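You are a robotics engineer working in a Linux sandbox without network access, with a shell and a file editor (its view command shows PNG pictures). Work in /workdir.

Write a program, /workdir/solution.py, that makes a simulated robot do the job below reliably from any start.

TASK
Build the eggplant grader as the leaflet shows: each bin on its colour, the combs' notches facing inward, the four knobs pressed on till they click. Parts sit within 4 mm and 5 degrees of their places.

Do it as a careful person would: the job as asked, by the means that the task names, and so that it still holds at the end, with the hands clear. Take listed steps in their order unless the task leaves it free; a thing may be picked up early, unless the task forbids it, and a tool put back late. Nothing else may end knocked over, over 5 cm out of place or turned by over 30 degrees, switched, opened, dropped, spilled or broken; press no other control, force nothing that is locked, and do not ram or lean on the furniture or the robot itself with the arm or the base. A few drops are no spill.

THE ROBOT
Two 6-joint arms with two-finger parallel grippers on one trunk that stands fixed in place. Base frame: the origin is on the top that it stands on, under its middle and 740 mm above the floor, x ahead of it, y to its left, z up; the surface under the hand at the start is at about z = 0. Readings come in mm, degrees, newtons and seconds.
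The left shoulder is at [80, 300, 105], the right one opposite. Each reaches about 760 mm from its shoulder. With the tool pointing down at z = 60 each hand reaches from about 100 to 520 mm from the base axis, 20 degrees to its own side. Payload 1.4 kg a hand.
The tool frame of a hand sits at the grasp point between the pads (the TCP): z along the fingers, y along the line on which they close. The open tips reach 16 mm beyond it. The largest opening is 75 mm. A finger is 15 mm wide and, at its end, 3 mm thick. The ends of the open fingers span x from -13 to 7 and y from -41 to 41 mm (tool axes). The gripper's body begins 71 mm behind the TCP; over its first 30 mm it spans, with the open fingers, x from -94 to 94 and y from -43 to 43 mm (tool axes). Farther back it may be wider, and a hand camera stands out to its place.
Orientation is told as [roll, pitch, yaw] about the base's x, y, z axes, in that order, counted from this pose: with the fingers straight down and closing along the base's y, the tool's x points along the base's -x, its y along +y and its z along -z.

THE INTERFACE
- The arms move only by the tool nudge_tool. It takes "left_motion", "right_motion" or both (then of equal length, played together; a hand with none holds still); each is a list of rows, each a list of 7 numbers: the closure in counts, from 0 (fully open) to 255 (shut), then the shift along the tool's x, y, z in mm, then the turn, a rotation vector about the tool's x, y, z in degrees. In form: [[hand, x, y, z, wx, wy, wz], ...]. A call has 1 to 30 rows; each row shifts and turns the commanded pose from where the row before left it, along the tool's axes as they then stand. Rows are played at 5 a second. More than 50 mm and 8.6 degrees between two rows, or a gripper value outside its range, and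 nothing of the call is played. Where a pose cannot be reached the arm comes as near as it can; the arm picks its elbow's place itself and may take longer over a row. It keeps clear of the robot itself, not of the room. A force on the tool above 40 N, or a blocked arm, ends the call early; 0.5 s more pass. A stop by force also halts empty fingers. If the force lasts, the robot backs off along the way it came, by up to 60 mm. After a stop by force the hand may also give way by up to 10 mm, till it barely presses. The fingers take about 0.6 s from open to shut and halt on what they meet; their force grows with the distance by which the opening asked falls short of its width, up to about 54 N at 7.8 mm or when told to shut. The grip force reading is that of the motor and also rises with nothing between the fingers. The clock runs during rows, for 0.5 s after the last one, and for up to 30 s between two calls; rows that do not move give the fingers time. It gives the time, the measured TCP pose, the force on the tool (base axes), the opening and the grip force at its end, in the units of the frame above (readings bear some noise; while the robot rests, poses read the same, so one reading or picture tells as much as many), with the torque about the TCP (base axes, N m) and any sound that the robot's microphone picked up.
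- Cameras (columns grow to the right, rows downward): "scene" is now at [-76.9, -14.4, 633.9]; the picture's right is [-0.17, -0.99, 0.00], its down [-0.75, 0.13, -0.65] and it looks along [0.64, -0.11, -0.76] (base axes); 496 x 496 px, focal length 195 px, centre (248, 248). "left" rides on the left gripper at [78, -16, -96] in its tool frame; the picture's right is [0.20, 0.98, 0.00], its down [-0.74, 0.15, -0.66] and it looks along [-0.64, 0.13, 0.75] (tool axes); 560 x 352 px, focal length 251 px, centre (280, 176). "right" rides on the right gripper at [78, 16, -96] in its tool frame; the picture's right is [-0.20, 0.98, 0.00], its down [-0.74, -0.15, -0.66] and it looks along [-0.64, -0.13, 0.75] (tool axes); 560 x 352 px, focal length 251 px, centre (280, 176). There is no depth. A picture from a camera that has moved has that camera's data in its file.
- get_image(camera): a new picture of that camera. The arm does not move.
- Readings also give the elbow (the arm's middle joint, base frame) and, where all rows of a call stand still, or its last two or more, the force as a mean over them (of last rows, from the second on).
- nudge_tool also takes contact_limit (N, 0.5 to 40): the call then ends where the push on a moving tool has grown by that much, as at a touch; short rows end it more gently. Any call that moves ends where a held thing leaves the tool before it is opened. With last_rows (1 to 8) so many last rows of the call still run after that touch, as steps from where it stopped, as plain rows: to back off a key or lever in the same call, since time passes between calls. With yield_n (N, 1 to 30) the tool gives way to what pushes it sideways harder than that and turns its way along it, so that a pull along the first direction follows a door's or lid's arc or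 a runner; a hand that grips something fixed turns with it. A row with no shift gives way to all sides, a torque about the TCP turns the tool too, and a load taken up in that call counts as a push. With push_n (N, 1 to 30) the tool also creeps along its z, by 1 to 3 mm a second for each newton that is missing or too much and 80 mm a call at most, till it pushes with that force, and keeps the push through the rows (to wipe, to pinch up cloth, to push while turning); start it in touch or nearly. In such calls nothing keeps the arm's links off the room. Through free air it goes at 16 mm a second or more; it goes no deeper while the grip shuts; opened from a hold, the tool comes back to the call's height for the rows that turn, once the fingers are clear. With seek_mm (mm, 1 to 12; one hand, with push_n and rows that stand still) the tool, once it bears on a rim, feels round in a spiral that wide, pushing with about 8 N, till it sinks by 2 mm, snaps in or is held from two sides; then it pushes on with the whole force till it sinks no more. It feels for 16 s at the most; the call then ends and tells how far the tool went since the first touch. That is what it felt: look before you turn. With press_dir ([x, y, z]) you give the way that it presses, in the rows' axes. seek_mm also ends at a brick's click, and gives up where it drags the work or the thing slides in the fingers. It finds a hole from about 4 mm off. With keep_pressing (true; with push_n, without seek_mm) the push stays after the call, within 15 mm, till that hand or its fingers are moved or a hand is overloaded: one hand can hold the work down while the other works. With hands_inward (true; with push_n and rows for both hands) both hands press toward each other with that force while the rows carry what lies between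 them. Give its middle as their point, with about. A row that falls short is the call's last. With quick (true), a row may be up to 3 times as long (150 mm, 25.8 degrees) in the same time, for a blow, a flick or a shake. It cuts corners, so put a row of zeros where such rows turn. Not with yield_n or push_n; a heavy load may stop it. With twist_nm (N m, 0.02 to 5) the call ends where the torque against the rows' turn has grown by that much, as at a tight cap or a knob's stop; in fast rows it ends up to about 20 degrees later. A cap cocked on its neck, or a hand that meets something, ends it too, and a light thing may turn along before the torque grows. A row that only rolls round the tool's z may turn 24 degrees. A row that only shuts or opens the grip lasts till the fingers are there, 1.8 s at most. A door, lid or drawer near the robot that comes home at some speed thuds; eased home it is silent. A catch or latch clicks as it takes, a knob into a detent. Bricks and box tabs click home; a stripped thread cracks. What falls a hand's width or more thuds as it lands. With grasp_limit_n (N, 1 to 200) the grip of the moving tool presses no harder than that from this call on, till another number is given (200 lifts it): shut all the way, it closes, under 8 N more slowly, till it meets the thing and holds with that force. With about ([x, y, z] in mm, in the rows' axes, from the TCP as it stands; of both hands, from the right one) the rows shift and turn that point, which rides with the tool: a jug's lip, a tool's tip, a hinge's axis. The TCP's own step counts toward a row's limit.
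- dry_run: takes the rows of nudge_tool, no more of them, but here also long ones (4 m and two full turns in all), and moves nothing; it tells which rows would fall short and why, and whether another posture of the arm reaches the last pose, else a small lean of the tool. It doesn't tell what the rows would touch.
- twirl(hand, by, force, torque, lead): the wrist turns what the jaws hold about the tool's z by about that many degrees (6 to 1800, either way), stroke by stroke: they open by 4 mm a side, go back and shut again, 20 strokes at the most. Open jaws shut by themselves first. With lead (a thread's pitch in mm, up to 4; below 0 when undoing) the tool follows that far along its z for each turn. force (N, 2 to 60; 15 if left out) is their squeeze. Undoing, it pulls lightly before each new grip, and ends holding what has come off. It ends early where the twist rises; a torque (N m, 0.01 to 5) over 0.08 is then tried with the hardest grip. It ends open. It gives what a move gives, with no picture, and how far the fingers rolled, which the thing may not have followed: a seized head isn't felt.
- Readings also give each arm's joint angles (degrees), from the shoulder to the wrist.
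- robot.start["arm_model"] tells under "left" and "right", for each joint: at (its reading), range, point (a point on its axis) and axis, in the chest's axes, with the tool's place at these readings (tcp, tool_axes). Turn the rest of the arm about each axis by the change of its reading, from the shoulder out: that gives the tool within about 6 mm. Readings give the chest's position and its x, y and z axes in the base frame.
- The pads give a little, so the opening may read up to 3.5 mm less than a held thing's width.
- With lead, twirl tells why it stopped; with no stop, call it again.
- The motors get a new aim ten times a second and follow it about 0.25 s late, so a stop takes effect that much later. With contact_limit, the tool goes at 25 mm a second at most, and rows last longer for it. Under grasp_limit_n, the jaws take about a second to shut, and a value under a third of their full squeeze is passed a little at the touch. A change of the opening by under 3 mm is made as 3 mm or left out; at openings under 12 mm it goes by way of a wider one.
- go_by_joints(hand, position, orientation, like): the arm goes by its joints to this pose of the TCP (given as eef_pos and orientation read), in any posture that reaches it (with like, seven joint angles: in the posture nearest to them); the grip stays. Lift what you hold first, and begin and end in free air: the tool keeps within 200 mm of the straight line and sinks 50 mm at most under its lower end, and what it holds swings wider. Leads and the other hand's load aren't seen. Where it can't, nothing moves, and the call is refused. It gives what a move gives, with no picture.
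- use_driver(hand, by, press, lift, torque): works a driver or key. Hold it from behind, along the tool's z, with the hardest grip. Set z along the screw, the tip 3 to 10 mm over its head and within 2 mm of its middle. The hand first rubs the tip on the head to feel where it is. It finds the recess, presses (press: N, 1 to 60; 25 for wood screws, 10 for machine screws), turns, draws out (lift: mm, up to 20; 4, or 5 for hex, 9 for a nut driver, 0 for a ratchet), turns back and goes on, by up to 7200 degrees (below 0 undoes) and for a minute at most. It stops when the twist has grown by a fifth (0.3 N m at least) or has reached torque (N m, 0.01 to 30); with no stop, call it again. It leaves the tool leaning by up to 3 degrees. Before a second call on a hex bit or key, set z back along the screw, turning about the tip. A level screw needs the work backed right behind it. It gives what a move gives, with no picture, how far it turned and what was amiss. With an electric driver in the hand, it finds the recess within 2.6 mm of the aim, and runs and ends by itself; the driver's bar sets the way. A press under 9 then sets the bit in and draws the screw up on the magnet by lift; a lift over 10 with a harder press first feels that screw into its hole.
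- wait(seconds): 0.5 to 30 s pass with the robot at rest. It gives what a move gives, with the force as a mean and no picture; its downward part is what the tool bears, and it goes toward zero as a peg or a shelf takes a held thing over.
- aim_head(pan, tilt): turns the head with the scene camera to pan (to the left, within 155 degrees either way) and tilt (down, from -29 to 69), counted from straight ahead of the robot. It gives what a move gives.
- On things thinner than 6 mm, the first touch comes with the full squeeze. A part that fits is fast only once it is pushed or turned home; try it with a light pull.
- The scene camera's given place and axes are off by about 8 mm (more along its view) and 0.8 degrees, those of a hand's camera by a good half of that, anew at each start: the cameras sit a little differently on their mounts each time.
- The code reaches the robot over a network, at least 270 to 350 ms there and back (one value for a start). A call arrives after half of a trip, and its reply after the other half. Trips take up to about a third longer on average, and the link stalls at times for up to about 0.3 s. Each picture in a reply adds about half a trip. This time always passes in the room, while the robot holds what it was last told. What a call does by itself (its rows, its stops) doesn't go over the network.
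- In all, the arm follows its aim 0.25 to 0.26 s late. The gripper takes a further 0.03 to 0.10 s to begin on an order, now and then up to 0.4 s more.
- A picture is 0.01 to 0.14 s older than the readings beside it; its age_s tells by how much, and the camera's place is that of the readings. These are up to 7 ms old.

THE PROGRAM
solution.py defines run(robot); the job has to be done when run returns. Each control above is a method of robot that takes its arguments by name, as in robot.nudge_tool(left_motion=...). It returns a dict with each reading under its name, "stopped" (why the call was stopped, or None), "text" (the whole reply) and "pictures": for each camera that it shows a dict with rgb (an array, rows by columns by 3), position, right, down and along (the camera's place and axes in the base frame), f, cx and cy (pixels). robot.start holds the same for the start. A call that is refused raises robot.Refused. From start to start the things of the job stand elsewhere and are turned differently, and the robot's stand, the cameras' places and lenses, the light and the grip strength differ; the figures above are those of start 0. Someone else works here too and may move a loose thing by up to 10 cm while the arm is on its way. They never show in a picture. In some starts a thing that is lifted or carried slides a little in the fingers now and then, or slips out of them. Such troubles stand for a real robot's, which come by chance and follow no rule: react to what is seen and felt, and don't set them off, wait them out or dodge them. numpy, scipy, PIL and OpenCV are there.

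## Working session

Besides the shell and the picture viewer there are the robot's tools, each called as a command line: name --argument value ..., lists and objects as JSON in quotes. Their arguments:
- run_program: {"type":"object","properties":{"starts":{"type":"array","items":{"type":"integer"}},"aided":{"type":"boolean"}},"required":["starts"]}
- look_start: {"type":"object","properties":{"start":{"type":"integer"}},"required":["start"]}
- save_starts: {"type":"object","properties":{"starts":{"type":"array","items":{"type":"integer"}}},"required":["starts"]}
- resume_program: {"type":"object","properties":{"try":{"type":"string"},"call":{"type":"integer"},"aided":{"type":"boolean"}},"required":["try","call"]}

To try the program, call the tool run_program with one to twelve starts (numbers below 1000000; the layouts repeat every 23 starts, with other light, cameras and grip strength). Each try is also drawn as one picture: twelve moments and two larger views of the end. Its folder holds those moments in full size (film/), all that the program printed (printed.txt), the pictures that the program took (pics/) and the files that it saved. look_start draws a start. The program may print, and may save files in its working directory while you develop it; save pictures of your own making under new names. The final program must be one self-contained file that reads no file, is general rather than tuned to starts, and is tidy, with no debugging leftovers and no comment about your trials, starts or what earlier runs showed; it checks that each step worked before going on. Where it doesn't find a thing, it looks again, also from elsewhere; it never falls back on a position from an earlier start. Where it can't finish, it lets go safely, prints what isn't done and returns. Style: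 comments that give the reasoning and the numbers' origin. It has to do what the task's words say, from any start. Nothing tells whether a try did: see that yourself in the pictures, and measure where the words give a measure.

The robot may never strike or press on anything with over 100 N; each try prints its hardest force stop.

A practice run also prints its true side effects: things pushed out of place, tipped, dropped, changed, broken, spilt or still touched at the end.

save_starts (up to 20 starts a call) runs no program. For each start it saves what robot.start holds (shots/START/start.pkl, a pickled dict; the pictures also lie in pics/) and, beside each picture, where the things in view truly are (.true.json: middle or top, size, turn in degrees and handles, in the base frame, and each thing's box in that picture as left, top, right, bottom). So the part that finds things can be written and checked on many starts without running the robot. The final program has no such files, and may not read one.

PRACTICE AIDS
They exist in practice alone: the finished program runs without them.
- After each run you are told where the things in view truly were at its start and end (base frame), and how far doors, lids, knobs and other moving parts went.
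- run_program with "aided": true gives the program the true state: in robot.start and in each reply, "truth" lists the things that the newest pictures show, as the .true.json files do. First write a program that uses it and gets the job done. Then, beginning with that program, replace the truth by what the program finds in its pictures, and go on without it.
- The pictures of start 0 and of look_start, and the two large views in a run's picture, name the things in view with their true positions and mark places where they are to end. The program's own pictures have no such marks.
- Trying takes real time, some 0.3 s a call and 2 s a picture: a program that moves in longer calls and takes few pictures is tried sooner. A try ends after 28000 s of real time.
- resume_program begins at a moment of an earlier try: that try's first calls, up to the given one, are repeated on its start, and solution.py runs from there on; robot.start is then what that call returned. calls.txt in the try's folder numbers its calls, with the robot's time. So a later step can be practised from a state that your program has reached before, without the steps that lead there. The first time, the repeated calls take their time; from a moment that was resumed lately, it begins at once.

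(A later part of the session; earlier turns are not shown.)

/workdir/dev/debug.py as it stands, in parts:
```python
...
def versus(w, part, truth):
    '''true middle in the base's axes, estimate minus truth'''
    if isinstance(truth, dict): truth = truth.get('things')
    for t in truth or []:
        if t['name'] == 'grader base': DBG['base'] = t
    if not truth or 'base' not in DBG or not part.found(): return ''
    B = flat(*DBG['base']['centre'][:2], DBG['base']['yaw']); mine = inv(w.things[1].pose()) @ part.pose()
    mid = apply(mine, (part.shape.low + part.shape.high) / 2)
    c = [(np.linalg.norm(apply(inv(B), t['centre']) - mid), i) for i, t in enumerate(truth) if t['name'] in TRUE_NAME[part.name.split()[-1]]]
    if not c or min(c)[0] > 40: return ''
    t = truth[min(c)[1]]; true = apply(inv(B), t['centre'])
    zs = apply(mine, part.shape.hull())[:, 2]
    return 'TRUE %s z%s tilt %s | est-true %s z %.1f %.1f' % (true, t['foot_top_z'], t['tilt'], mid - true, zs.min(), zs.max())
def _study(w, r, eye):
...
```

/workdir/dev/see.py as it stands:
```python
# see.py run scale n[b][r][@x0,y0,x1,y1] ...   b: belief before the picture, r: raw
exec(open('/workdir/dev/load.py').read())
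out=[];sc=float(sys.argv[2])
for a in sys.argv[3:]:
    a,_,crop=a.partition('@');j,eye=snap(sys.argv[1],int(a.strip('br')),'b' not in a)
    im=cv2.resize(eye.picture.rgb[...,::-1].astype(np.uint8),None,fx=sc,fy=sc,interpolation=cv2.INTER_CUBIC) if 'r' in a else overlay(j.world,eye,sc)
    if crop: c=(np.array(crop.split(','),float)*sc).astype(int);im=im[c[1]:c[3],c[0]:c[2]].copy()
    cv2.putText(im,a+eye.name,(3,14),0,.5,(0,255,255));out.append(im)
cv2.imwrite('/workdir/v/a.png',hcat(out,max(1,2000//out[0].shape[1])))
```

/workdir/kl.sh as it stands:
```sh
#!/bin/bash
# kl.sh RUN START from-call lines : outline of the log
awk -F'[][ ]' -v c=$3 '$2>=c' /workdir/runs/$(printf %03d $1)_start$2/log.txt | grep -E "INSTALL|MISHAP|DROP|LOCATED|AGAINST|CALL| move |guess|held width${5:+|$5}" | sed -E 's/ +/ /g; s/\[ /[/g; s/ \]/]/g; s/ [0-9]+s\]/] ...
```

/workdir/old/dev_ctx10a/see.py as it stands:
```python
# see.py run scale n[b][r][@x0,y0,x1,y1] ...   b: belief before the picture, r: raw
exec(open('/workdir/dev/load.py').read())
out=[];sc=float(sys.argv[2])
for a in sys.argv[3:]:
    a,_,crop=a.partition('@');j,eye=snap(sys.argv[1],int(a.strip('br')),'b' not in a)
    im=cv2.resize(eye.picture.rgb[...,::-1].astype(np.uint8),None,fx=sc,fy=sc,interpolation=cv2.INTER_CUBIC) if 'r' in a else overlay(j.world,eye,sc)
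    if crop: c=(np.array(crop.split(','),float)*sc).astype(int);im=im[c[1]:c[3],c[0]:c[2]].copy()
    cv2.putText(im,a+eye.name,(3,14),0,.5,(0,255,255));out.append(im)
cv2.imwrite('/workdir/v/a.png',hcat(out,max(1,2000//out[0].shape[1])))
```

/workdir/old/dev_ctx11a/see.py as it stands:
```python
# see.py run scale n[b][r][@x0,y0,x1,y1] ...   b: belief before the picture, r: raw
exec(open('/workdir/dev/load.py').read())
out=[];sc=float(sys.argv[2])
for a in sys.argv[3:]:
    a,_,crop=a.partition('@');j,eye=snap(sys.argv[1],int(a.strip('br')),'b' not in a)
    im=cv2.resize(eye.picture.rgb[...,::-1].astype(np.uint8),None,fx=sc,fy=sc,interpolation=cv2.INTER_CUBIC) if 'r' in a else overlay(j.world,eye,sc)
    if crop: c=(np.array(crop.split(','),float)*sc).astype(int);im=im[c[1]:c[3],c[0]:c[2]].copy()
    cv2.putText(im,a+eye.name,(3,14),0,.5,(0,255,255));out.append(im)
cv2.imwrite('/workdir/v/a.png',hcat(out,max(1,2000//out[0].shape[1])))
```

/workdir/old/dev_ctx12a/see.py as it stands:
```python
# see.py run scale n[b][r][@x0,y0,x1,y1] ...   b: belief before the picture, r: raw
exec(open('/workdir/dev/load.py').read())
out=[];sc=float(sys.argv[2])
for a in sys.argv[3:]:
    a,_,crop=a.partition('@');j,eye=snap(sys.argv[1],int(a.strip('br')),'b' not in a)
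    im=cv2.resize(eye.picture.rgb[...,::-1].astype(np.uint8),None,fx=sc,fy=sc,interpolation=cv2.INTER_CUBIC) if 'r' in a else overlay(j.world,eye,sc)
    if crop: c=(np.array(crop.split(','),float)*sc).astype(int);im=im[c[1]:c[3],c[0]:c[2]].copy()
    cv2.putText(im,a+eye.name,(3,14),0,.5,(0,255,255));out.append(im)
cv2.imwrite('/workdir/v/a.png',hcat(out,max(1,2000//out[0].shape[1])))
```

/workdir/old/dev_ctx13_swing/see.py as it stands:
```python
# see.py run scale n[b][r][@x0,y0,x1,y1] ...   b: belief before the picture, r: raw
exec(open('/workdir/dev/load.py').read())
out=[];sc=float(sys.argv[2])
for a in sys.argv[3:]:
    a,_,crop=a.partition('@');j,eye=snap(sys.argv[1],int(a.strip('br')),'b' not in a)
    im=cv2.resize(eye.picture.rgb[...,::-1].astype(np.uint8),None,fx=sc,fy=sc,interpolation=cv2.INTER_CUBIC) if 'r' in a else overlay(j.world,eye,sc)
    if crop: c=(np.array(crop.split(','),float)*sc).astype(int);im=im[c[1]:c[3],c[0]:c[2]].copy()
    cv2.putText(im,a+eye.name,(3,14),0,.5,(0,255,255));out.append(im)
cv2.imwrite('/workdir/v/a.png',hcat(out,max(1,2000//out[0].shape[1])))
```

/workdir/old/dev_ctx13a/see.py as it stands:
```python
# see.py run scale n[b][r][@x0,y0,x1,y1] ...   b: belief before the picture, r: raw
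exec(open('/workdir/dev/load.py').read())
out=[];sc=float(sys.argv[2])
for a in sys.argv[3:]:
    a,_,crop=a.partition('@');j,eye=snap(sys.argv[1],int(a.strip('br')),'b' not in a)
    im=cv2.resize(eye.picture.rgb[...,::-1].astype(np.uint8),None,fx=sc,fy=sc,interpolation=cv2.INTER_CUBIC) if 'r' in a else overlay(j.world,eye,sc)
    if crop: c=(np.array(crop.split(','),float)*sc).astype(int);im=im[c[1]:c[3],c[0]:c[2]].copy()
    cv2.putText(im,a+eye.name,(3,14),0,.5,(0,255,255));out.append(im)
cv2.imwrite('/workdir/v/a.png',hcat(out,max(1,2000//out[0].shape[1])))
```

run_program --starts '[101,102,103,104,105,106,107,108,109,110,111,112]' --aided true

```text
start 101: the program ran to its end; ended at 1684 s after 793 calls; force stops 0; side effects: none; picture: runs/036_start101/film.png
truly, at the start (base frame, mm): grader base middle [216.0, 4.0, 16.0], turned 91.0 degrees; size bin middle [266.0, -319.0, 20.0], turned -82.0 degrees; size bin middle [282.0, -214.0, 20.0], turned -87.0 degrees; size bin middle [226.0, -468.0, 20.0], turned 118.0 degrees; size bin middle [527.0, -414.0, 20.0], turned 154.0 degrees; tall comb middle [274.0, 283.0, 72.0], turned -81.0 degrees; keeper bar middle [330.0, 343.0, 7.0], turned -90.0 degrees; short comb middle [280.0, 229.0, 60.0], turned -81.0 degrees; keeper bar middle [276.0, 400.0, 7.0], turned 86.0 degrees; grading rod middle [574.0, 351.0, 18.0], turned 155.0 degrees; grading rod middle [602.0, 338.0, 18.0], turned 155.0 degrees; grading rod middle [630.0, 325.0, 18.0], turned 155.0 degrees; grading rod middle [658.0, 312.0, 18.0], turned 155.0 degrees; push knob middle [446.0, 64.0, 9.0], turned -88.0 degrees; push knob middle [383.0, 65.0, 9.0], turned 146.0 degrees; push knob middle [460.0, -264.0,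 9.0], turned 173.0 degrees
truly, at the end (base frame, mm): grader base middle [216.0, 4.0, 16.0], turned 91.0 degrees; size bin middle [218.0, -88.0, 32.0], turned -89.0 degrees; size bin middle [218.0, -26.0, 32.0], turned -89.0 degrees; size bin middle [216.0, 35.0, 32.0], turned -89.0 degrees; size bin middle [217.0, 96.0, 32.0], turned -89.0 degrees; tall comb middle [218.0, -134.0, 76.0], turned 91.0 degrees; keeper bar middle [217.0, -133.0, 124.0], turned 91.0 degrees; short comb middle [213.0, 144.0, 64.0], turned 91.0 degrees; keeper bar middle [213.0, 143.0, 99.0], turned 91.0 degrees; grading rod middle [154.0, 6.0, 97.0], turned -3.0 degrees; grading rod middle [236.0, 6.0, 97.0], turned -6.0 degrees; grading rod middle [277.0, 7.0, 97.0], turned -15.0 degrees; grading rod middle [196.0, 6.0, 97.0], turned -2.0 degrees; push knob middle [307.0, 145.0, 116.0], turned -116.0 degrees; push knob middle [124.0, -135.0, 141.0], turned 117.0 degrees; push knob middle [312.0, -132.0, 141.0], turned -142.0 degrees
the hand does not get to the rod; trying anew
DONE [] calls 793 pics 242 clicks 4 1914s

start 102: the program ran to its end; ended at 1542 s after 708 calls; force stops 0; side effects: none; picture: runs/036_start102/film.png
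truly, at the start (base frame, mm): grader base middle [355.0, -102.0, 16.0], turned -90.0 degrees; size bin middle [295.0, -412.0, 20.0], turned -89.0 degrees; size bin middle [300.0, -336.0, 20.0], turned -91.0 degrees; size bin middle [524.0, -525.0, 20.0], turned -101.0 degrees; size bin middle [178.0, -558.0, 20.0], turned -158.0 degrees; tall comb middle [317.0, 166.0, 72.0], turned -83.0 degrees; keeper bar middle [313.0, 231.0, 7.0], turned -87.0 degrees; short comb middle [323.0, 112.0, 60.0], turned -83.0 degrees; keeper bar middle [295.0, 338.0, 7.0], turned 86.0 degrees; grading rod middle [528.0, 223.0, 18.0], turned -168.0 degrees; grading rod middle [558.0, 230.0, 18.0], turned -168.0 degrees; grading rod middle [588.0, 236.0, 18.0], turned -168.0 degrees; grading rod middle [619.0, 243.0, 18.0], turned -168.0 degrees; push knob middle [204.0, -45.0, 9.0], turned -128.0 degrees; push knob middle [501.0, -280.0, 9.0], turned -7.0 degrees; push knob middle [407.0, -478.0, 9.0], turned -54.0 degrees
truly, at the end (base frame, mm): grader base middle [355.0, -102.0, 16.0], turned -90.0 degrees; size bin middle [358.0, -11.0, 32.0], turned -90.0 degrees; size bin middle [355.0, -71.0, 32.0], turned -90.0 degrees; size bin middle [355.0, -131.0, 32.0], turned -90.0 degrees; size bin middle [356.0, -194.0, 32.0], turned -90.0 degrees; tall comb middle [355.0, 37.0, 76.0], turned -90.0 degrees; keeper bar middle [355.0, 36.0, 124.0], turned -90.0 degrees; short comb middle [355.0, -241.0, 64.0], turned -90.0 degrees; keeper bar middle [354.0, -240.0, 99.0], turned -90.0 degrees; grading rod middle [334.0, -102.0, 98.0], turned 29.0 degrees; grading rod middle [293.0, -104.0, 97.0], turned 25.0 degrees; grading rod middle [376.0, -102.0, 98.0], turned 151.0 degrees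; grading rod middle [417.0, -104.0, 97.0], turned 36.0 degrees; push knob middle [261.0, 36.0, 141.0], turned -160.0 degrees; push knob middle [449.0, -241.0, 116.0], turned -6.0 degrees; push knob middle [449.0, 37.0, 141.0], turned 116.0 degrees
the rod is not in its place
DONE [] calls 708 pics 231 clicks 4 1759s

start 103: the program ran to its end; ended at 1487 s after 694 calls; force stops 0; side effects: none; picture: runs/036_start103/film.png
truly, at the start (base frame, mm): grader base middle [320.0, -112.0, 16.0], turned -156.0 degrees; size bin middle [291.0, -403.0, 20.0], turned -92.0 degrees; size bin middle [300.0, -327.0, 20.0], turned -90.0 degrees; size bin middle [249.0, -570.0, 20.0], turned -19.0 degrees; size bin middle [574.0, -487.0, 20.0], turned -84.0 degrees; tall comb middle [316.0, 163.0, 72.0], turned -98.0 degrees; keeper bar middle [225.0, 248.0, 7.0], turned -85.0 degrees; short comb middle [309.0, 109.0, 60.0], turned -98.0 degrees; keeper bar middle [323.0, 329.0, 7.0], turned -93.0 degrees; grading rod middle [542.0, 248.0, 18.0], turned 175.0 degrees; grading rod middle [573.0, 246.0, 18.0], turned 175.0 degrees; grading rod middle [604.0, 243.0, 18.0], turned 175.0 degrees; grading rod middle [635.0, 240.0, 18.0], turned 175.0 degrees; push knob middle [420.0, -504.0, 9.0], turned 105.0 degrees; push knob middle [463.0, -365.0, 9.0], turned -94.0 degrees; push knob middle [424.0, -328.0, 9.0], turned -162.0 degrees
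truly, at the end (base frame, mm): grader base middle [320.0, -112.0, 16.0], turned -156.0 degrees; size bin middle [404.0, -75.0, 32.0], turned -156.0 degrees; size bin middle [349.0, -99.0, 32.0], turned -156.0 degrees; size bin middle [295.0, -125.0, 32.0], turned -156.0 degrees; size bin middle [238.0, -150.0, 32.0], turned 23.0 degrees; tall comb middle [447.0, -55.0, 76.0], turned -156.0 degrees; keeper bar middle [193.0, -170.0, 99.0], turned -156.0 degrees; short comb middle [193.0, -170.0, 64.0], turned -156.0 degrees; keeper bar middle [446.0, -55.0, 124.0], turned -156.0 degrees; grading rod middle [328.0, -132.0, 97.0], turned 85.0 degrees; grading rod middle [344.0, -168.0, 97.0], turned -30.0 degrees; grading rod middle [295.0, -56.0, 97.0], turned -66.0 degrees; grading rod middle [311.0, -94.0, 97.0], turned 82.0 degrees; push knob middle [485.0, -141.0, 141.0], turned -156.0 degrees; push knob middle [232.0, -255.0, 116.0], turned -99.0 degrees; push knob middle [409.0, 31.0, 141.0], turned -77.0 degrees
DONE [] calls 694 pics 222 clicks 4 1716s

start 104: the program ran to its end; ended at 1615 s after 743 calls; force stops 0; side effects: none; picture: runs/036_start104/film.png
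truly, at the start (base frame, mm): grader base middle [306.0, -101.0, 16.0], turned -82.0 degrees; size bin middle [192.0, -431.0, 20.0], turned -107.0 degrees; size bin middle [256.0, -332.0, 20.0], turned -91.0 degrees; size bin middle [220.0, -579.0, 20.0], turned 124.0 degrees; size bin middle [608.0, -486.0, 20.0], turned -86.0 degrees; tall comb middle [330.0, 170.0, 72.0], turned -90.0 degrees; keeper bar middle [341.0, 222.0, 7.0], turned -93.0 degrees; short comb middle [330.0, 116.0, 60.0], turned -90.0 degrees; keeper bar middle [382.0, 354.0, 7.0], turned 111.0 degrees; grading rod middle [545.0, 251.0, 18.0], turned 172.0 degrees; grading rod middle [575.0, 247.0, 18.0], turned 172.0 degrees; grading rod middle [606.0, 243.0, 18.0], turned 172.0 degrees; grading rod middle [637.0, 238.0, 18.0], turned 172.0 degrees; push knob middle [510.0, -352.0, 9.0], turned -145.0 degrees; push knob middle [474.0, -60.0, 9.0], turned -157.0 degrees; push knob middle [497.0, -511.0, 9.0], turned 75.0 degrees
truly, at the end (base frame, mm): grader base middle [306.0, -101.0, 16.0], turned -82.0 degrees; size bin middle [294.0, -10.0, 32.0], turned -82.0 degrees; size bin middle [301.0, -71.0, 32.0], turned -82.0 degrees; size bin middle [310.0, -131.0, 32.0], turned -82.0 degrees; size bin middle [317.0, -193.0, 32.0], turned 97.0 degrees; tall comb middle [287.0, 37.0, 76.0], turned -82.0 degrees; keeper bar middle [326.0, -238.0, 99.0], turned -82.0 degrees; short comb middle [326.0, -239.0, 64.0], turned -82.0 degrees; keeper bar middle [286.0, 36.0, 124.0], turned 98.0 degrees; grading rod middle [246.0, -111.0, 97.0], turned 12.0 degrees; grading rod middle [366.0, -92.0, 97.0], turned 163.0 degrees; grading rod middle [285.0, -105.0, 97.0], turned 11.0 degrees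; grading rod middle [326.0, -99.0, 97.0], turned -175.0 degrees; push knob middle [194.0, 24.0, 141.0], turned -153.0 degrees; push knob middle [380.0, 50.0, 141.0], turned -59.0 degrees; push knob middle [419.0, -226.0, 116.0], turned 97.0 degrees
truly, parts that move: desk fan speed dial turns from 0 (shut) to 120 (open) degrees: 0 at the start, 0 to 0 on the way, 0 at the end
DONE [] calls 743 pics 235 clicks 4 1835s

start 105: the program ran to its end; ended at 1443 s after 702 calls; force stops 0; side effects: none; picture: runs/036_start105/film.png
truly, at the start (base frame, mm): grader base middle [353.0, -108.0, 16.0], turned -84.0 degrees; size bin middle [248.0, -426.0, 20.0], turned -95.0 degrees; size bin middle [303.0, -338.0, 20.0], turned -94.0 degrees; size bin middle [220.0, -579.0, 20.0], turned -149.0 degrees; size bin middle [418.0, -425.0, 20.0], turned -87.0 degrees; tall comb middle [332.0, 170.0, 72.0], turned -81.0 degrees; keeper bar middle [228.0, 260.0, 7.0], turned -84.0 degrees; short comb middle [340.0, 117.0, 60.0], turned -81.0 degrees; keeper bar middle [285.0, 382.0, 7.0], turned 54.0 degrees; grading rod middle [523.0, 262.0, 18.0], turned 176.0 degrees; grading rod middle [554.0, 260.0, 18.0], turned 176.0 degrees; grading rod middle [585.0, 258.0, 18.0], turned 176.0 degrees; grading rod middle [616.0, 256.0, 18.0], turned 176.0 degrees; push knob middle [544.0, -423.0, 9.0], turned -110.0 degrees; push knob middle [386.0, -492.0, 9.0], turned 19.0 degrees; push knob middle [474.0, -530.0, 9.0], turned -129.0 degrees
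truly, at the end (base frame, mm): grader base middle [353.0, -108.0, 16.0], turned -84.0 degrees; size bin middle [345.0, -18.0, 32.0], turned -85.0 degrees; size bin middle [353.0, -77.0, 32.0], turned -84.0 degrees; size bin middle [356.0, -137.0, 32.0], turned -84.0 degrees; size bin middle [364.0, -199.0, 32.0], turned -85.0 degrees; tall comb middle [340.0, 30.0, 76.0], turned -84.0 degrees; keeper bar middle [367.0, -246.0, 99.0], turned 96.0 degrees; short comb middle [367.0, -246.0, 64.0], turned -84.0 degrees; keeper bar middle [340.0, 30.0, 124.0], turned 96.0 degrees; grading rod middle [332.0, -111.0, 97.0], turned 154.0 degrees; grading rod middle [292.0, -116.0, 97.0], turned 5.0 degrees; grading rod middle [373.0, -106.0, 97.0], turned 38.0 degrees; grading rod middle [415.0, -102.0, 97.0], turned -178.0 degrees; push knob middle [461.0, -237.0, 116.0], turned -74.0 degrees; push knob middle [246.0, 21.0, 141.0], turned 115.0 degrees; push knob middle [274.0, -256.0, 116.0], turned -139.0 degrees
DONE [] calls 702 pics 227 clicks 4 1701s

start 106: the program ran to its end; ended at 1363 s after 688 calls; force stops 0; side effects: none; picture: runs/036_start106/film.png
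truly, at the start (base frame, mm): grader base middle [355.0, -102.0, 16.0], turned -90.0 degrees; size bin middle [224.0, -416.0, 20.0], turned -86.0 degrees; size bin middle [290.0, -325.0, 20.0], turned -83.0 degrees; size bin middle [186.0, -545.0, 20.0], turned 49.0 degrees; size bin middle [471.0, -458.0, 20.0], turned -86.0 degrees; tall comb middle [336.0, 156.0, 72.0], turned -90.0 degrees; keeper bar middle [241.0, 224.0, 7.0], turned -85.0 degrees; short comb middle [336.0, 102.0, 60.0], turned -90.0 degrees; keeper bar middle [338.0, 334.0, 7.0], turned 89.0 degrees; grading rod middle [506.0, 224.0, 18.0], turned -177.0 degrees; grading rod middle [537.0, 225.0, 18.0], turned -177.0 degrees; grading rod middle [568.0, 227.0, 18.0], turned -177.0 degrees; grading rod middle [598.0, 228.0, 18.0], turned -177.0 degrees; push knob middle [359.0, -427.0, 9.0], turned -29.0 degrees; push knob middle [419.0, -320.0, 9.0], turned 25.0 degrees; push knob middle [458.0, -382.0, 9.0], turned -70.0 degrees
truly, at the end (base frame, mm): grader base middle [355.0, -102.0, 16.0], turned -90.0 degrees; size bin middle [354.0, -10.0, 32.0], turned -90.0 degrees; size bin middle [355.0, -72.0, 32.0], turned -90.0 degrees; size bin middle [356.0, -132.0, 32.0], turned 90.0 degrees; size bin middle [354.0, -192.0, 32.0], turned -90.0 degrees; tall comb middle [355.0, 37.0, 76.0], turned -90.0 degrees; keeper bar middle [355.0, -241.0, 99.0], turned 90.0 degrees; short comb middle [355.0, -241.0, 64.0], turned -90.0 degrees; keeper bar middle [354.0, 37.0, 124.0], turned 90.0 degrees; grading rod middle [416.0, -104.0, 97.0], turned 35.0 degrees; grading rod middle [334.0, -104.0, 97.0], turned 29.0 degrees; grading rod middle [293.0, -104.0, 97.0], turned 25.0 degrees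; grading rod middle [376.0, -104.0, 97.0], turned 173.0 degrees; push knob middle [261.0, 37.0, 141.0], turned 3.0 degrees; push knob middle [261.0, -241.0, 116.0], turned 13.0 degrees; push knob middle [449.0, -241.0, 116.0], turned -84.0 degrees
DONE [] calls 688 pics 227 clicks 4 1610s

start 107: the program ran to its end; ended at 2777 s after 1250 calls; force stops 0; side effects: none; picture: runs/036_start107/film.png
truly, at the start (base frame, mm): grader base middle [392.0, -107.0, 16.0], turned -86.0 degrees; size bin middle [114.0, -478.0, 20.0], turned -38.0 degrees; size bin middle [278.0, -357.0, 20.0], turned -101.0 degrees; size bin middle [283.0, -512.0, 20.0], turned 27.0 degrees; size bin middle [496.0, -523.0, 20.0], turned -157.0 degrees; tall comb middle [222.0, 191.0, 72.0], turned -71.0 degrees; keeper bar middle [242.0, 283.0, 7.0], turned -84.0 degrees; short comb middle [239.0, 140.0, 60.0], turned -71.0 degrees; keeper bar middle [245.0, 409.0, 7.0], turned 112.0 degrees; grading rod middle [523.0, 265.0, 18.0], turned 157.0 degrees; grading rod middle [551.0, 253.0, 18.0], turned 157.0 degrees; grading rod middle [580.0, 241.0, 18.0], turned 157.0 degrees; grading rod middle [608.0, 229.0, 18.0], turned 157.0 degrees; push knob middle [453.0, -348.0, 9.0], turned -156.0 degrees; push knob middle [393.0, -413.0, 9.0], turned -135.0 degrees; push knob middle [626.0, -398.0, 9.0], turned -64.0 degrees
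truly, at the end (base frame, mm): grader base middle [392.0, -107.0, 16.0], turned -87.0 degrees; size bin middle [386.0, -17.0, 32.0], turned 93.0 degrees; size bin middle [390.0, -78.0, 32.0], turned -87.0 degrees; size bin middle [394.0, -137.0, 32.0], turned 94.0 degrees; size bin middle [396.0, -197.0, 32.0], turned -87.0 degrees; tall comb middle [383.0, 32.0, 76.0], turned -87.0 degrees; keeper bar middle [383.0, 32.0, 124.0], turned 94.0 degrees; short comb middle [400.0, -247.0, 64.0], turned -87.0 degrees; keeper bar middle [401.0, -246.0, 99.0], turned 93.0 degrees; grading rod middle [372.0, -110.0, 97.0], turned 32.0 degrees; grading rod middle [331.0, -113.0, 97.0], turned 3.0 degrees; grading rod middle [412.0, -108.0, 97.0], turned 11.0 degrees; grading rod middle [454.0, -106.0, 97.0], turned 15.0 degrees; push knob middle [307.0, -252.0, 116.0], turned 133.0 degrees; push knob middle [494.0, -241.0, 116.0], turned -159.0 degrees; push knob middle [289.0, 26.0, 141.0], turned -33.0 degrees
no way to take the knob to its place; trying anew
no way to take the knob to its place; trying anew
no way to take the knob to its place; trying anew
the orange bin is not in its place
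the yellow bin is not in its place
the keeper bar is not in its place
the fingers missed the keeper bar; trying anew
DONE [] calls 1250 pics 383 clicks 4 3190s

start 108: the program ran to its end; ended at 1620 s after 743 calls; force stops 0; side effects: none; picture: runs/036_start108/film.png
truly, at the start (base frame, mm): grader base middle [355.0, -102.0, 16.0], turned -90.0 degrees; size bin middle [300.0, -426.0, 20.0], turned -90.0 degrees; size bin middle [262.0, -332.0, 20.0], turned -89.0 degrees; size bin middle [289.0, -558.0, 20.0], turned 149.0 degrees; size bin middle [529.0, -517.0, 20.0], turned -180.0 degrees; tall comb middle [340.0, 162.0, 72.0], turned -86.0 degrees; keeper bar middle [359.0, 224.0, 7.0], turned -93.0 degrees; short comb middle [344.0, 108.0, 60.0], turned -86.0 degrees; keeper bar middle [264.0, 353.0, 7.0], turned -36.0 degrees; grading rod middle [501.0, 226.0, 18.0], turned -179.0 degrees; grading rod middle [532.0, 226.0, 18.0], turned -179.0 degrees; grading rod middle [563.0, 226.0, 18.0], turned -179.0 degrees; grading rod middle [594.0, 227.0, 18.0], turned -179.0 degrees; push knob middle [397.0, -306.0, 9.0], turned -73.0 degrees; push knob middle [562.0, -405.0, 9.0], turned 8.0 degrees; push knob middle [492.0, -292.0, 9.0], turned -38.0 degrees
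truly, at the end (base frame, mm): grader base middle [355.0, -102.0, 16.0], turned -90.0 degrees; size bin middle [355.0, -11.0, 32.0], turned -90.0 degrees; size bin middle [355.0, -72.0, 32.0], turned -90.0 degrees; size bin middle [355.0, -132.0, 32.0], turned -90.0 degrees; size bin middle [355.0, -192.0, 32.0], turned -90.0 degrees; tall comb middle [355.0, 37.0, 76.0], turned -90.0 degrees; keeper bar middle [354.0, 36.0, 124.0], turned -90.0 degrees; short comb middle [355.0, -241.0, 64.0], turned -90.0 degrees; keeper bar middle [355.0, -241.0, 99.0], turned 90.0 degrees; grading rod middle [416.0, -103.0, 97.0], turned 35.0 degrees; grading rod middle [376.0, -102.0, 97.0], turned 151.0 degrees; grading rod middle [336.0, -103.0, 97.0], turned 148.0 degrees; grading rod middle [294.0, -104.0, 97.0], turned 145.0 degrees; push knob middle [261.0, 36.0, 141.0], turned -150.0 degrees; push knob middle [449.0, -241.0, 116.0], turned -37.0 degrees; push knob middle [261.0, -241.0, 116.0], turned 37.0 degrees
truly, parts that move: desk fan speed dial turns from 0 (shut) to 120 (open) degrees: 0 at the start, 0 to 0 on the way, 0 at the end
DONE [] calls 743 pics 240 clicks 4 1896s

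start 109: the program ran to its end; ended at 1518 s after 716 calls; force stops 0; side effects: none; picture: runs/036_start109/film.png
truly, at the start (base frame, mm): grader base middle [354.0, -98.0, 16.0], turned -89.0 degrees; size bin middle [246.0, -459.0, 20.0], turned 93.0 degrees; size bin middle [276.0, -366.0, 20.0], turned -87.0 degrees; size bin middle [308.0, -585.0, 20.0], turned 118.0 degrees; size bin middle [536.0, -448.0, 20.0], turned -92.0 degrees; tall comb middle [265.0, 160.0, 72.0], turned -91.0 degrees; keeper bar middle [316.0, 373.0, 7.0], turned -93.0 degrees; short comb middle [264.0, 106.0, 60.0], turned -91.0 degrees; keeper bar middle [259.0, 319.0, 7.0], turned -86.0 degrees; grading rod middle [543.0, 215.0, 18.0], turned -154.0 degrees; grading rod middle [571.0, 228.0, 18.0], turned -154.0 degrees; grading rod middle [599.0, 242.0, 18.0], turned -154.0 degrees; grading rod middle [627.0, 255.0, 18.0], turned -154.0 degrees; push knob middle [428.0, -414.0, 9.0], turned -121.0 degrees; push knob middle [439.0, -339.0, 9.0], turned -135.0 degrees; push knob middle [481.0, -565.0, 9.0], turned -68.0 degrees
truly, at the end (base frame, mm): grader base middle [354.0, -98.0, 16.0], turned -89.0 degrees; size bin middle [354.0, -7.0, 32.0], turned 90.0 degrees; size bin middle [356.0, -68.0, 32.0], turned -90.0 degrees; size bin middle [355.0, -128.0, 32.0], turned -89.0 degrees; size bin middle [356.0, -190.0, 32.0], turned -89.0 degrees; tall comb middle [353.0, 41.0, 76.0], turned -89.0 degrees; keeper bar middle [353.0, 40.0, 124.0], turned -90.0 degrees; short comb middle [356.0, -237.0, 64.0], turned -90.0 degrees; keeper bar middle [355.0, -237.0, 99.0], turned 91.0 degrees; grading rod middle [334.0, -98.0, 98.0], turned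 30.0 degrees; grading rod middle [292.0, -99.0, 97.0], turned 26.0 degrees; grading rod middle [375.0, -99.0, 97.0], turned 33.0 degrees; grading rod middle [416.0, -97.0, 97.0], turned 154.0 degrees; push knob middle [447.0, 42.0, 141.0], turned -75.0 degrees; push knob middle [450.0, -236.0, 116.0], turned 166.0 degrees; push knob middle [262.0, -238.0, 116.0], turned -37.0 degrees
the orange bin is not in its place
DONE [] calls 716 pics 234 clicks 4 1731s

start 110: the program ran to its end; ended at 1462 s after 703 calls; force stops 0; side effects: none; picture: runs/036_start110/film.png
truly, at the start (base frame, mm): grader base middle [355.0, -102.0, 16.0], turned -90.0 degrees; size bin middle [270.0, -414.0, 20.0], turned -91.0 degrees; size bin middle [319.0, -311.0, 20.0], turned -90.0 degrees; size bin middle [266.0, -557.0, 20.0], turned 36.0 degrees; size bin middle [473.0, -525.0, 20.0], turned 150.0 degrees; tall comb middle [336.0, 166.0, 72.0], turned -94.0 degrees; keeper bar middle [106.0, 153.0, 7.0], turned -88.0 degrees; short comb middle [332.0, 112.0, 60.0], turned -94.0 degrees; keeper bar middle [256.0, 292.0, 7.0], turned -117.0 degrees; grading rod middle [527.0, 266.0, 18.0], turned 167.0 degrees; grading rod middle [557.0, 259.0, 18.0], turned 167.0 degrees; grading rod middle [587.0, 252.0, 18.0], turned 167.0 degrees; grading rod middle [617.0, 245.0, 18.0], turned 167.0 degrees; push knob middle [132.0, -198.0, 9.0], turned 158.0 degrees; push knob middle [424.0, -377.0, 9.0], turned 35.0 degrees; push knob middle [600.0, -432.0, 9.0], turned 118.0 degrees
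truly, at the end (base frame, mm): grader base middle [355.0, -102.0, 16.0], turned -90.0 degrees; size bin middle [356.0, -11.0, 32.0], turned -90.0 degrees; size bin middle [355.0, -72.0, 32.0], turned -90.0 degrees; size bin middle [356.0, -132.0, 32.0], turned 90.0 degrees; size bin middle [355.0, -194.0, 32.0], turned -90.0 degrees; tall comb middle [355.0, 37.0, 76.0], turned -90.0 degrees; keeper bar middle [355.0, -241.0, 99.0], turned -90.0 degrees; short comb middle [355.0, -241.0, 64.0], turned -90.0 degrees; keeper bar middle [355.0, 37.0, 124.0], turned -90.0 degrees; grading rod middle [336.0, -102.0, 97.0], turned 8.0 degrees; grading rod middle [418.0, -102.0, 97.0], turned 12.0 degrees; grading rod middle [375.0, -104.0, 97.0], turned 7.0 degrees; grading rod middle [294.0, -104.0, 97.0], turned -1.0 degrees; push knob middle [261.0, -242.0, 116.0], turned -144.0 degrees; push knob middle [449.0, 37.0, 141.0], turned -72.0 degrees; push knob middle [261.0, 37.0, 141.0], turned 33.0 degrees
truly, parts that move: desk fan vanes turns from 0 (shut) to 180 (open) degrees: 0 at the start, 0 to 0 on the way, 0 at the end
the hand does not get to the knob; trying anew
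DONE [] calls 703 pics 220 clicks 4 1660s

start 111: the program ran to its end; ended at 1423 s after 677 calls; force stops 0; side effects: none; picture: runs/036_start111/film.png
truly, at the start (base frame, mm): grader base middle [339.0, -81.0, 16.0], turned -90.0 degrees; size bin middle [244.0, -442.0, 20.0], turned -100.0 degrees; size bin middle [372.0, -342.0, 20.0], turned -101.0 degrees; size bin middle [411.0, -582.0, 20.0], turned -131.0 degrees; size bin middle [553.0, -451.0, 20.0], turned 96.0 degrees; tall comb middle [306.0, 183.0, 72.0], turned -92.0 degrees; keeper bar middle [336.0, 241.0, 7.0], turned -85.0 degrees; short comb middle [304.0, 129.0, 60.0], turned -92.0 degrees; keeper bar middle [344.0, 373.0, 7.0], turned 50.0 degrees; grading rod middle [484.0, 271.0, 18.0], turned -175.0 degrees; grading rod middle [514.0, 274.0, 18.0], turned -175.0 degrees; grading rod middle [545.0, 276.0, 18.0], turned -175.0 degrees; grading rod middle [576.0, 279.0, 18.0], turned -175.0 degrees; push knob middle [497.0, -189.0, 9.0], turned -148.0 degrees; push knob middle [382.0, -429.0, 9.0], turned 69.0 degrees; push knob middle [499.0, -85.0, 9.0], turned -51.0 degrees
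truly, at the end (base frame, mm): grader base middle [339.0, -81.0, 16.0], turned -90.0 degrees; size bin middle [339.0, 10.0, 32.0], turned -90.0 degrees; size bin middle [340.0, -51.0, 32.0], turned -90.0 degrees; size bin middle [341.0, -111.0, 32.0], turned -89.0 degrees; size bin middle [341.0, -173.0, 32.0], turned -89.0 degrees; tall comb middle [338.0, 58.0, 76.0], turned -89.0 degrees; keeper bar middle [340.0, -220.0, 99.0], turned 90.0 degrees; short comb middle [341.0, -220.0, 64.0], turned -90.0 degrees; keeper bar middle [338.0, 57.0, 124.0], turned 91.0 degrees; grading rod middle [318.0, -83.0, 97.0], turned 29.0 degrees; grading rod middle [400.0, -83.0, 97.0], turned 156.0 degrees; grading rod middle [358.0, -83.0, 97.0], turned 8.0 degrees; grading rod middle [279.0, -82.0, 97.0], turned 145.0 degrees; push knob middle [244.0, 57.0, 141.0], turned -41.0 degrees; push knob middle [435.0, -220.0, 116.0], turned 84.0 degrees; push knob middle [247.0, -221.0, 116.0], turned -140.0 degrees
DONE [] calls 677 pics 217 clicks 4 1605s

start 112: the program ran to its end; ended at 1937 s after 892 calls; force stops 0; side effects: none; picture: runs/036_start112/film.png
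truly, at the start (base frame, mm): grader base middle [355.0, -102.0, 16.0], turned -90.0 degrees; size bin middle [286.0, -410.0, 20.0], turned -97.0 degrees; size bin middle [362.0, -321.0, 20.0], turned -88.0 degrees; size bin middle [182.0, -565.0, 20.0], turned 68.0 degrees; size bin middle [560.0, -459.0, 20.0], turned 70.0 degrees; tall comb middle [299.0, 182.0, 72.0], turned -84.0 degrees; keeper bar middle [342.0, 247.0, 7.0], turned -87.0 degrees; short comb middle [305.0, 129.0, 60.0], turned -84.0 degrees; keeper bar middle [303.0, 372.0, 7.0], turned 35.0 degrees; grading rod middle [534.0, 276.0, 18.0], turned 157.0 degrees; grading rod middle [562.0, 264.0, 18.0], turned 157.0 degrees; grading rod middle [591.0, 252.0, 18.0], turned 157.0 degrees; grading rod middle [619.0, 239.0, 18.0], turned 157.0 degrees; push knob middle [509.0, -252.0, 9.0], turned 110.0 degrees; push knob middle [446.0, -520.0, 9.0], turned -61.0 degrees; push knob middle [142.0, -204.0, 9.0], turned -145.0 degrees
truly, at the end (base frame, mm): grader base middle [355.0, -102.0, 16.0], turned -90.0 degrees; size bin middle [354.0, -11.0, 32.0], turned -90.0 degrees; size bin middle [356.0, -71.0, 32.0], turned -90.0 degrees; size bin middle [355.0, -134.0, 32.0], turned -90.0 degrees; size bin middle [355.0, -193.0, 32.0], turned 90.0 degrees; tall comb middle [355.0, 37.0, 76.0], turned -90.0 degrees; keeper bar middle [355.0, 37.0, 124.0], turned -90.0 degrees; short comb middle [355.0, -241.0, 64.0], turned -90.0 degrees; keeper bar middle [355.0, -241.0, 99.0], turned -90.0 degrees; grading rod middle [375.0, -102.0, 97.0], turned 12.0 degrees; grading rod middle [416.0, -101.0, 98.0], turned 7.0 degrees; grading rod middle [293.0, -104.0, 97.0], turned -1.0 degrees; grading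 rod middle [334.0, -103.0, 97.0], turned 4.0 degrees; push knob middle [261.0, 37.0, 141.0], turned 36.0 degrees; push knob middle [261.0, -241.0, 116.0], turned 31.0 degrees; push knob middle [449.0, 37.0, 141.0], turned -9.0 degrees
the rod does not go into its place; trying anew
no way to take the rod to its place; trying anew
no way to take the rod to its place; trying anew
no way to take the rod to its place; trying anew
the hand does not get to the knob; trying anew
no free way for the left arm; trying anew
DONE [] calls 892 pics 278 clicks 4 2226s
```

```bash
cd /workdir; ls runs/036_start107 | grep -v after_ | head -20; ./kl.sh 36 107 0 400 | grep -vE "guess|held width|heard: snap" | cut -c1-120 | head -90
```

```text
calls.txt
events.pkl
film
film.png
first.pkl
log.txt
pics
printed.txt
snap
solution.py
start.pkl
[68 p24] INSTALL knob [632.7 -396.6 -0.1] -> [225. -63.2 -0.]
[68 p24] move None
[68 p24] MISHAP no way to take the knob to its place
[77 p28] LOCATED knob TRUE [306.6 213.1 9.] z[0.0, 19.0] tilt 0
[77 p28] INSTALL knob [633.9 -394.8 -0.9] -> [225. -63.2 -0.]
[77 p28] move None
[77 p28] MISHAP no way to take the knob to its place
[87 p32] LOCATED knob TRUE [306.6 213.1 9.] z[0.0, 19.0] tilt 0
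[87 p32] INSTALL knob [634.6 -396.3 -2.8] -> [225. -63.2 -0.]
[87 p32] move None
[87 p32] MISHAP no way to take the knob to its place
[104 p39] LOCATED knob TRUE [306.6 213.1 9.] z[0.0, 19.0] tilt 0
[104 p39] INSTALL knob [631.6 -395.6 0.7] -> [225. -63.2 -0.]
[104 p39] move right cost 6.7 direct lean 30 grasp [0. 0. 12.] lean 30
[134 p46] INSTALL yellow bin [113.9 -478.9 0.] -> [388.3 -11.4 11.8]
[134 p46] move right cost 0.1 direct lean 15 grasp [26.4 0. 30.] lean 15
[161 p54] INSTALL orange bin [280.3 -353.2 0.1] -> [391.7 -70.8 11.7]
[161 p54] move right cost 0.1 direct lean 8 grasp [-26.4 0. 30.] lean 8
[186 p62] INSTALL red bin [285.2 -509.3 -0.] -> [395.7 -132.1 11.6]
[186 p62] move right cost 0.1 direct lean 15 grasp [-26.4 0. 30.] lean 15
[210 p70] INSTALL blue bin [500. -519.6 -0.1] -> [399. -192.9 11.5]
[210 p70] move right cost 2.1 direct lean 8 grasp [-10. 73.8 30.] lean 8
[238 p80] AGAINST right yellow bin TRUE [-90.2 0.3 32.] z[12.0, 52.0] tilt 0
[238 p80] AGAINST right orange bin TRUE [-31.1 0.2 32.] z[12.0, 52.0] tilt 0
[240 p81] AGAINST right orange bin TRUE [-31.1 0.2 32.] z[12.0, 52.0] tilt 0
[267 p92] LOCATED orange bin TRUE [-31.1 0.2 32.] z[12.0, 52.0] tilt 0
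[267 p92] INSTALL orange bin [392.2 -70.7 13.9] -> [392.6 -71.3 11.8]
[267 p92] move right cost 2.0 direct lean 10 grasp [0. -73.8 30.] lean 8
[297 p102] AGAINST right yellow bin TRUE [-90.2 0.3 32.] z[12.0, 52.0] tilt 0
[303 p104] AGAINST right yellow bin TRUE [-90.2 0.3 32.] z[12.0, 52.0] tilt 0
[320 p111] LOCATED yellow bin TRUE [-90.2 0.3 32.] z[12.0, 52.0] tilt 0
[320 p111] INSTALL yellow bin [387.5 -11.6 16.4] -> [389.3 -12.1 11.8]
[320 p111] move right cost 2.0 direct lean 12 grasp [10. -73.8 30.] lean 8
[353 p121] AGAINST right orange bin TRUE [-30.1 0.1 32.] z[12.0, 52.0] tilt 0
[359 p124] INSTALL green comb [224.1 197.7 8.5] -> [386.2 37.1 11.9]
[359 p124] move left cost 0.4 direct lean 22 grasp [0. 0. 84.2] lean 22
[394 p136] INSTALL white comb [241.7 147.2 8.4] -> [403. -240.9 11.5]
[394 p136] move right cost 0.3 direct lean 23 grasp [0. 0. 59.6] lean 22
[435 p150] AGAINST right orange bin TRUE [-30.1 0.1 32.] z[12.0, 52.0] tilt 0
[445 p154] INSTALL rod [527. 272.7 17.9] -> [374.3 -103.7 97.2]
[445 p154] move left cost 0.5 direct lean 30 grasp [0. 0. 0.] lean 27
[484 p166] INSTALL rod [555.4 260.4 17.9] -> [334.1 -106.3 97.2]
[484 p166] move left cost 0.8 direct lean 25 grasp [0. 0. 0.] lean 22
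[522 p178] INSTALL rod [583.9 247.8 17.9] -> [415.1 -101.5 97.1]
[522 p178] move left cost 2.8 direct lean 31 grasp [0. 0. 0.] lean 31
[560 p190] INSTALL rod [612.6 235.8 17.8] -> [456. -98.9 97.]
[560 p190] move left cost 1.5 direct lean 35 grasp [0. 15. 0.] lean 31
[613 p208] INSTALL keeper bar [247.9 417.2 0.2] -> [386.8 37. 117.1]
[613 p208] move left cost 4.6 direct lean 30 grasp [0. -30. 10.] lean 30
[716 p227] CALL nudge_tool None left hand out of reach, approached as far as the arm can: row 1 (row 1: joint 4 at its e
[717 p227] CALL nudge_tool None left hand out of reach, approached as far as the arm can: row 1 (row 1: joint 4 at its e
[718 p227] CALL nudge_tool None left hand out of reach, approached as far as the arm can: row 1 (row 1: joint 4 at its e
[870 p265] AGAINST right keeper bar TRUE [-129.3 -2.2 124.] z[116.0, 131.0] tilt 2
[870 p265] AGAINST left keeper bar TRUE [-129.3 -2.2 124.] z[116.0, 131.0] tilt 2
[882 p269] LOCATED keeper bar TRUE [-129.3 -2.2 124.] z[116.0, 131.0] tilt 2
[882 p269] INSTALL keeper bar [385.6 29.1 118.] -> [403.6 -241.1 92.4]
[882 p269] move right cost 2.8 direct lean 24 grasp [0. 0. 8.5] lean 23
[893 p271] MISHAP the fingers missed the keeper bar
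[904 p275] LOCATED keeper bar TRUE [-132.3 -2.1 124.] z[117.0, 131.0] tilt 1
[904 p275] INSTALL keeper bar [386.1 30.3 116.4] -> [403.2 -241.2 92.3]
[904 p275] move right cost 4.1 direct lean 52 grasp [0. 0. 8.5] lean 52
[977 p303] INSTALL keeper bar [243.5 289.2 0.6] -> [384.4 34.3 115.4]
[977 p303] move left cost 6.5 via [131.6 37.6] lean 8 grasp [0. 0. 8.5] lean 8
[1004 p310] INSTALL keeper bar [131. 38.2 -0.] -> [384.4 34.2 115.4]
[1004 p310] move right cost 2.4 direct lean 30 grasp [0. 0. 10.] lean 31
[1091 p337] INSTALL knob [456.1 -343.5 -0.5] -> [309. -248.1 106.6]
[1091 p337] move right cost 1.7 direct lean 15 grasp [0. 0. 10.5] lean 15
[1124 p348] INSTALL knob [396.2 -409.5 -0.2] -> [497.1 -235.7 106.2]
[1124 p348] move right cost 1.8 direct lean 22 grasp [0. 0. 10.5] lean 22
[1162 p359] INSTALL knob [180.6 -226.3 -0.2] -> [479.6 45.1 131.2]
[1162 p359] move left cost 1.9 direct lean 30 grasp [0. 0. 10.5] lean 30
[1205 p370] INSTALL knob [225.4 -64.1 -0.] -> [290.8 31.6 131.1]
[1208 p371] move left cost 2.1 direct lean 30 grasp [0. 0. 10.5] lean 30
```

```bash
cd /workdir && export OMP_NUM_THREADS=1 && awk -F'[][ ]' '$2>=613 && $2<=870' runs/036_start107/log.txt | grep -E "TRUE|ENDS|HELD|REPOST|hover|MISSED" | sed -E 's/ +/ /g; s/\[ /[/g; s/ \]/]/g; s/ [0-9]+s\]/]/; s/tilt //; s/est-true/e/' | cut -c1-105 | head -60; python3 dev/see.py 36_107 1 80 213 214 216
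```

```text
[613 p208] TRUE [-0.7 62.2 97.] z[77.0, 118.0] 85 | e [-0.4 0. 0.7] z 80.7 114.7
[613 p208] verdict right rod TRUE [0.4 20. 97.] z[77.0, 118.0] 85 | e [-1.7 0.2 0.5] z 80.4 114.6
[613 p208] verdict right rod TRUE [-0.7 62.2 97.] z[77.0, 118.0] 85 | e [-0.4 0. 0.7] z 80.7 114.7
[618 p209] TRUE [-0.7 62.2 97.] z[77.0, 118.0] 85 | e [-0.4 0. 0.7] z 80.7 114.7
[620 p210] TRUE [-0.7 62.2 97.] z[77.0, 118.0] 85 | e [-0.4 0. 0.7] z 80.7 114.7
[628 p211] TRUE [-527.8 -107.4 56.] z[48.0, 64.0] 1 | e [-1.8 -5.8 0.1] z 47.7 64.4
[631 p212] TRUE [-138.4 -0.3 164.] z[156.0, 172.0] 0 | e [-0.5 -5. 0.8] z 156.5 173.1
[633 p213] TRUE [-137.4 -0.4 164.] z[156.0, 172.0] 0 | e [-1.6 -2.6 0.3] z 156.1 172.5
[635 p214] TRUE [-138.2 1.6 155.] z[145.0, 166.0] 6 | e [-0.4 -3.1 0.7] z 144.4 167.0
[635 p214] look left leaflet yellowb orangeb redbin greenco rodrest rod keeperb MISSED rod
[636 p215] TRUE [-137.2 1.6 155.] z[145.0, 166.0] 6 | e [-1.6 -2.5 0.1] z 144.7 165.5
[641 p216] TRUE [-138.3 0.6 149.] z[139.0, 160.0] 10 | e [-1.7 -1.4 0.7] z 139.3 160.0
[643 p217] TRUE [-137.3 0.6 150.] z[139.0, 160.0] 10 | e [-2.6 -1.5 -0.2] z 139.6 160.1
[643 p217] hover 0 aim [0. 0. 25.] is [0.5 -0.3 25.2 0.4 -0.3 33.7]
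[645 p218] TRUE [-137.3 0.6 143.] z[133.0, 154.0] 10 | e [-2.5 -1.6 0.6] z 133.3 153.8
[645 p218] ENDS IN 1 [1.7 -0.2 19.1 1.1 -0.2 27.5]
[650 p219] TRUE [-136.3 0.5 142.] z[132.0, 153.0] 10 | e [-2.3 -1.5 -0.1] z 131.5 152.4
[650 p219] hover 1 aim [0. 0. 25.] is [0.9 -0.3 17.4 0.3 -0.3 26.1]
[651 p219] HELD BACK 1 [0.8 -0.5 13.6 -0.4 -0.5 22.6]
[652 p220] TRUE [-136.2 1.5 137.] z[129.0, 145.0] 10 | e [-2.1 -2.2 0.4] z 128.5 146.3
[652 p220] ENDS IN 1 [2.8 -1. 14.4 1. -0.9 20.7]
[658 p221] TRUE [-134.3 0.4 140.] z[131.0, 150.0] 11 | e [-2.9 -1.7 0.2] z 130.2 150.3
[658 p221] hover 1 aim [-0.2 0. 25.] is [2. -0.3 16.3 -0.4 -0.3 24.6]
[659 p221] HELD BACK 1 [1.6 -0.3 16.2 -0.6 -0.3 22.6]
[660 p222] TRUE [-134.3 0.4 139.] z[130.0, 148.0] 11 | e [-2.8 -1.6 0.] z 130.6 147.5
[660 p222] ENDS IN 1 [2.1 -0.7 16.5 -0.5 -0.6 22.]
[674 p222] hover 1 aim [0. 0.5 25.] is [0.6 -0.5 17. -1.1 -0.4 25.1]
[675 p222] HELD BACK 1 [1.1 -1. 15.6 -1.1 -1. 22.5]
[676 p223] TRUE [-133.2 -1. 138.] z[128.0, 148.0] 11 | e [-2.7 -0.3 0.2] z 129.7 146.7
[676 p223] ENDS IN 1 [2. -0.8 16.2 -1. -0.8 21.2]
[677 p223] REPOST True
[678 p224] TRUE [-133.2 -1. 138.] z[128.0, 148.0] 11 | e [-3. -0. -0.2] z 128.3 147.4
[683 p225] TRUE [-131.2 -1.1 137.] z[129.0, 146.0] 13 | e [-2.7 -0.1 -0.1] z 127.6 146.3
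[692 p225] hover 1 aim [0. 0. 25.] is [1.8 -1.1 17.5 1. -1.1 25.2]
[693 p225] HELD BACK 1 [2.3 -1.7 15.9 0.9 -1.6 22.4]
[694 p226] TRUE [-131.2 -0.1 138.] z[129.0, 148.0] 13 | e [-1.2 -0.2 0.1] z 129.2 147.0
[694 p226] ENDS IN 1 [3.8 -1.6 17.4 1.5 -1.6 22.1]
[708 p226] hover 1 aim [0. 0. 25.] is [3.3 -1.4 17.2 1.2 -1.4 25.2]
[709 p226] HELD BACK 1 [2.4 -1.4 21.3 1.9 -1.4 22.4]
[710 p227] TRUE [-130.2 -1.2 140.] z[129.0, 152.0] 14 | e [-2. 0.7 0.2] z 129.3 151.2
[710 p227] ENDS IN 0 [2.9 -1.6 21.3 2. -1.5 22.4]
[724 p227] hover 0 aim [0. 0. 25.] is [0.7 0.5 22.7 0.5 0.6 30.2]
[725 p227] HELD BACK 0 [-0.4 0.6 22.4 0.1 0.7 27.2]
[726 p228] TRUE [-128.3 -2.3 143.] z[131.0, 156.0] 13 | e [-0.8 -0.5 -0.9] z 131.7 152.5
[726 p228] ENDS IN 0 [-0.9 0.5 22.6 -1. 0.5 24.6]
[740 p228] hover 0 aim [0.2 0. 25.] is [1. 0.6 22.6 0.8 0.7 29.]
[741 p228] HELD BACK 0 [0.5 0.4 22.3 1.1 0.4 27.1]
[742 p229] TRUE [-129.3 -2.2 144.] z[133.0, 155.0] 13 | e [0. -0.8 -1.7] z 131.9 152.6
[742 p229] ENDS IN 0 [-2. 0.6 22.5 -1.6 0.6 24.6]
[742 p229] hover 0 aim [0.2 0. 25.] is [-2. 0.6 22.5 -1.6 0.6 24.6]
[743 p229] HELD BACK 0 [0.7 -0.4 22.4 0.3 -0.3 26.]
[744 p230] TRUE [-130.3 -2.2 145.] z[135.0, 155.0] 12 | e [-0.8 -0.4 -2.3] z 132.9 152.6
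[744 p230] ENDS IN 0 [-0.4 0. 22.5 -0.8 0.1 25.3]
[745 p230] REPOST True
[746 p231] TRUE [-130.3 -3.2 145.] z[135.0, 155.0] 12 | e [0.2 1.3 -0.1] z 134.9 154.9
[749 p232] TRUE [-137.3 -2.8 161.] z[150.0, 172.0] 11 | e [-1.2 1.4 -0.7] z 149.7 170.9
[749 p232] look left leaflet yellowb orangeb redbin greenco rodrest keeperb MISSED rod
[751 p233] TRUE [-137.3 -2.8 161.] z[151.0, 172.0] 11 | e [-1. 0.8 0.8] z 151.4 172.1
[753 p234] TRUE [-137.3 -1.8 154.] z[144.0, 164.0] 10 | e [-0.9 1.2 -0.3] z 143.2 164.2
[753 p234] look left leaflet yellowb orangeb redbin greenco rodrest keeperb MISSED rod
```

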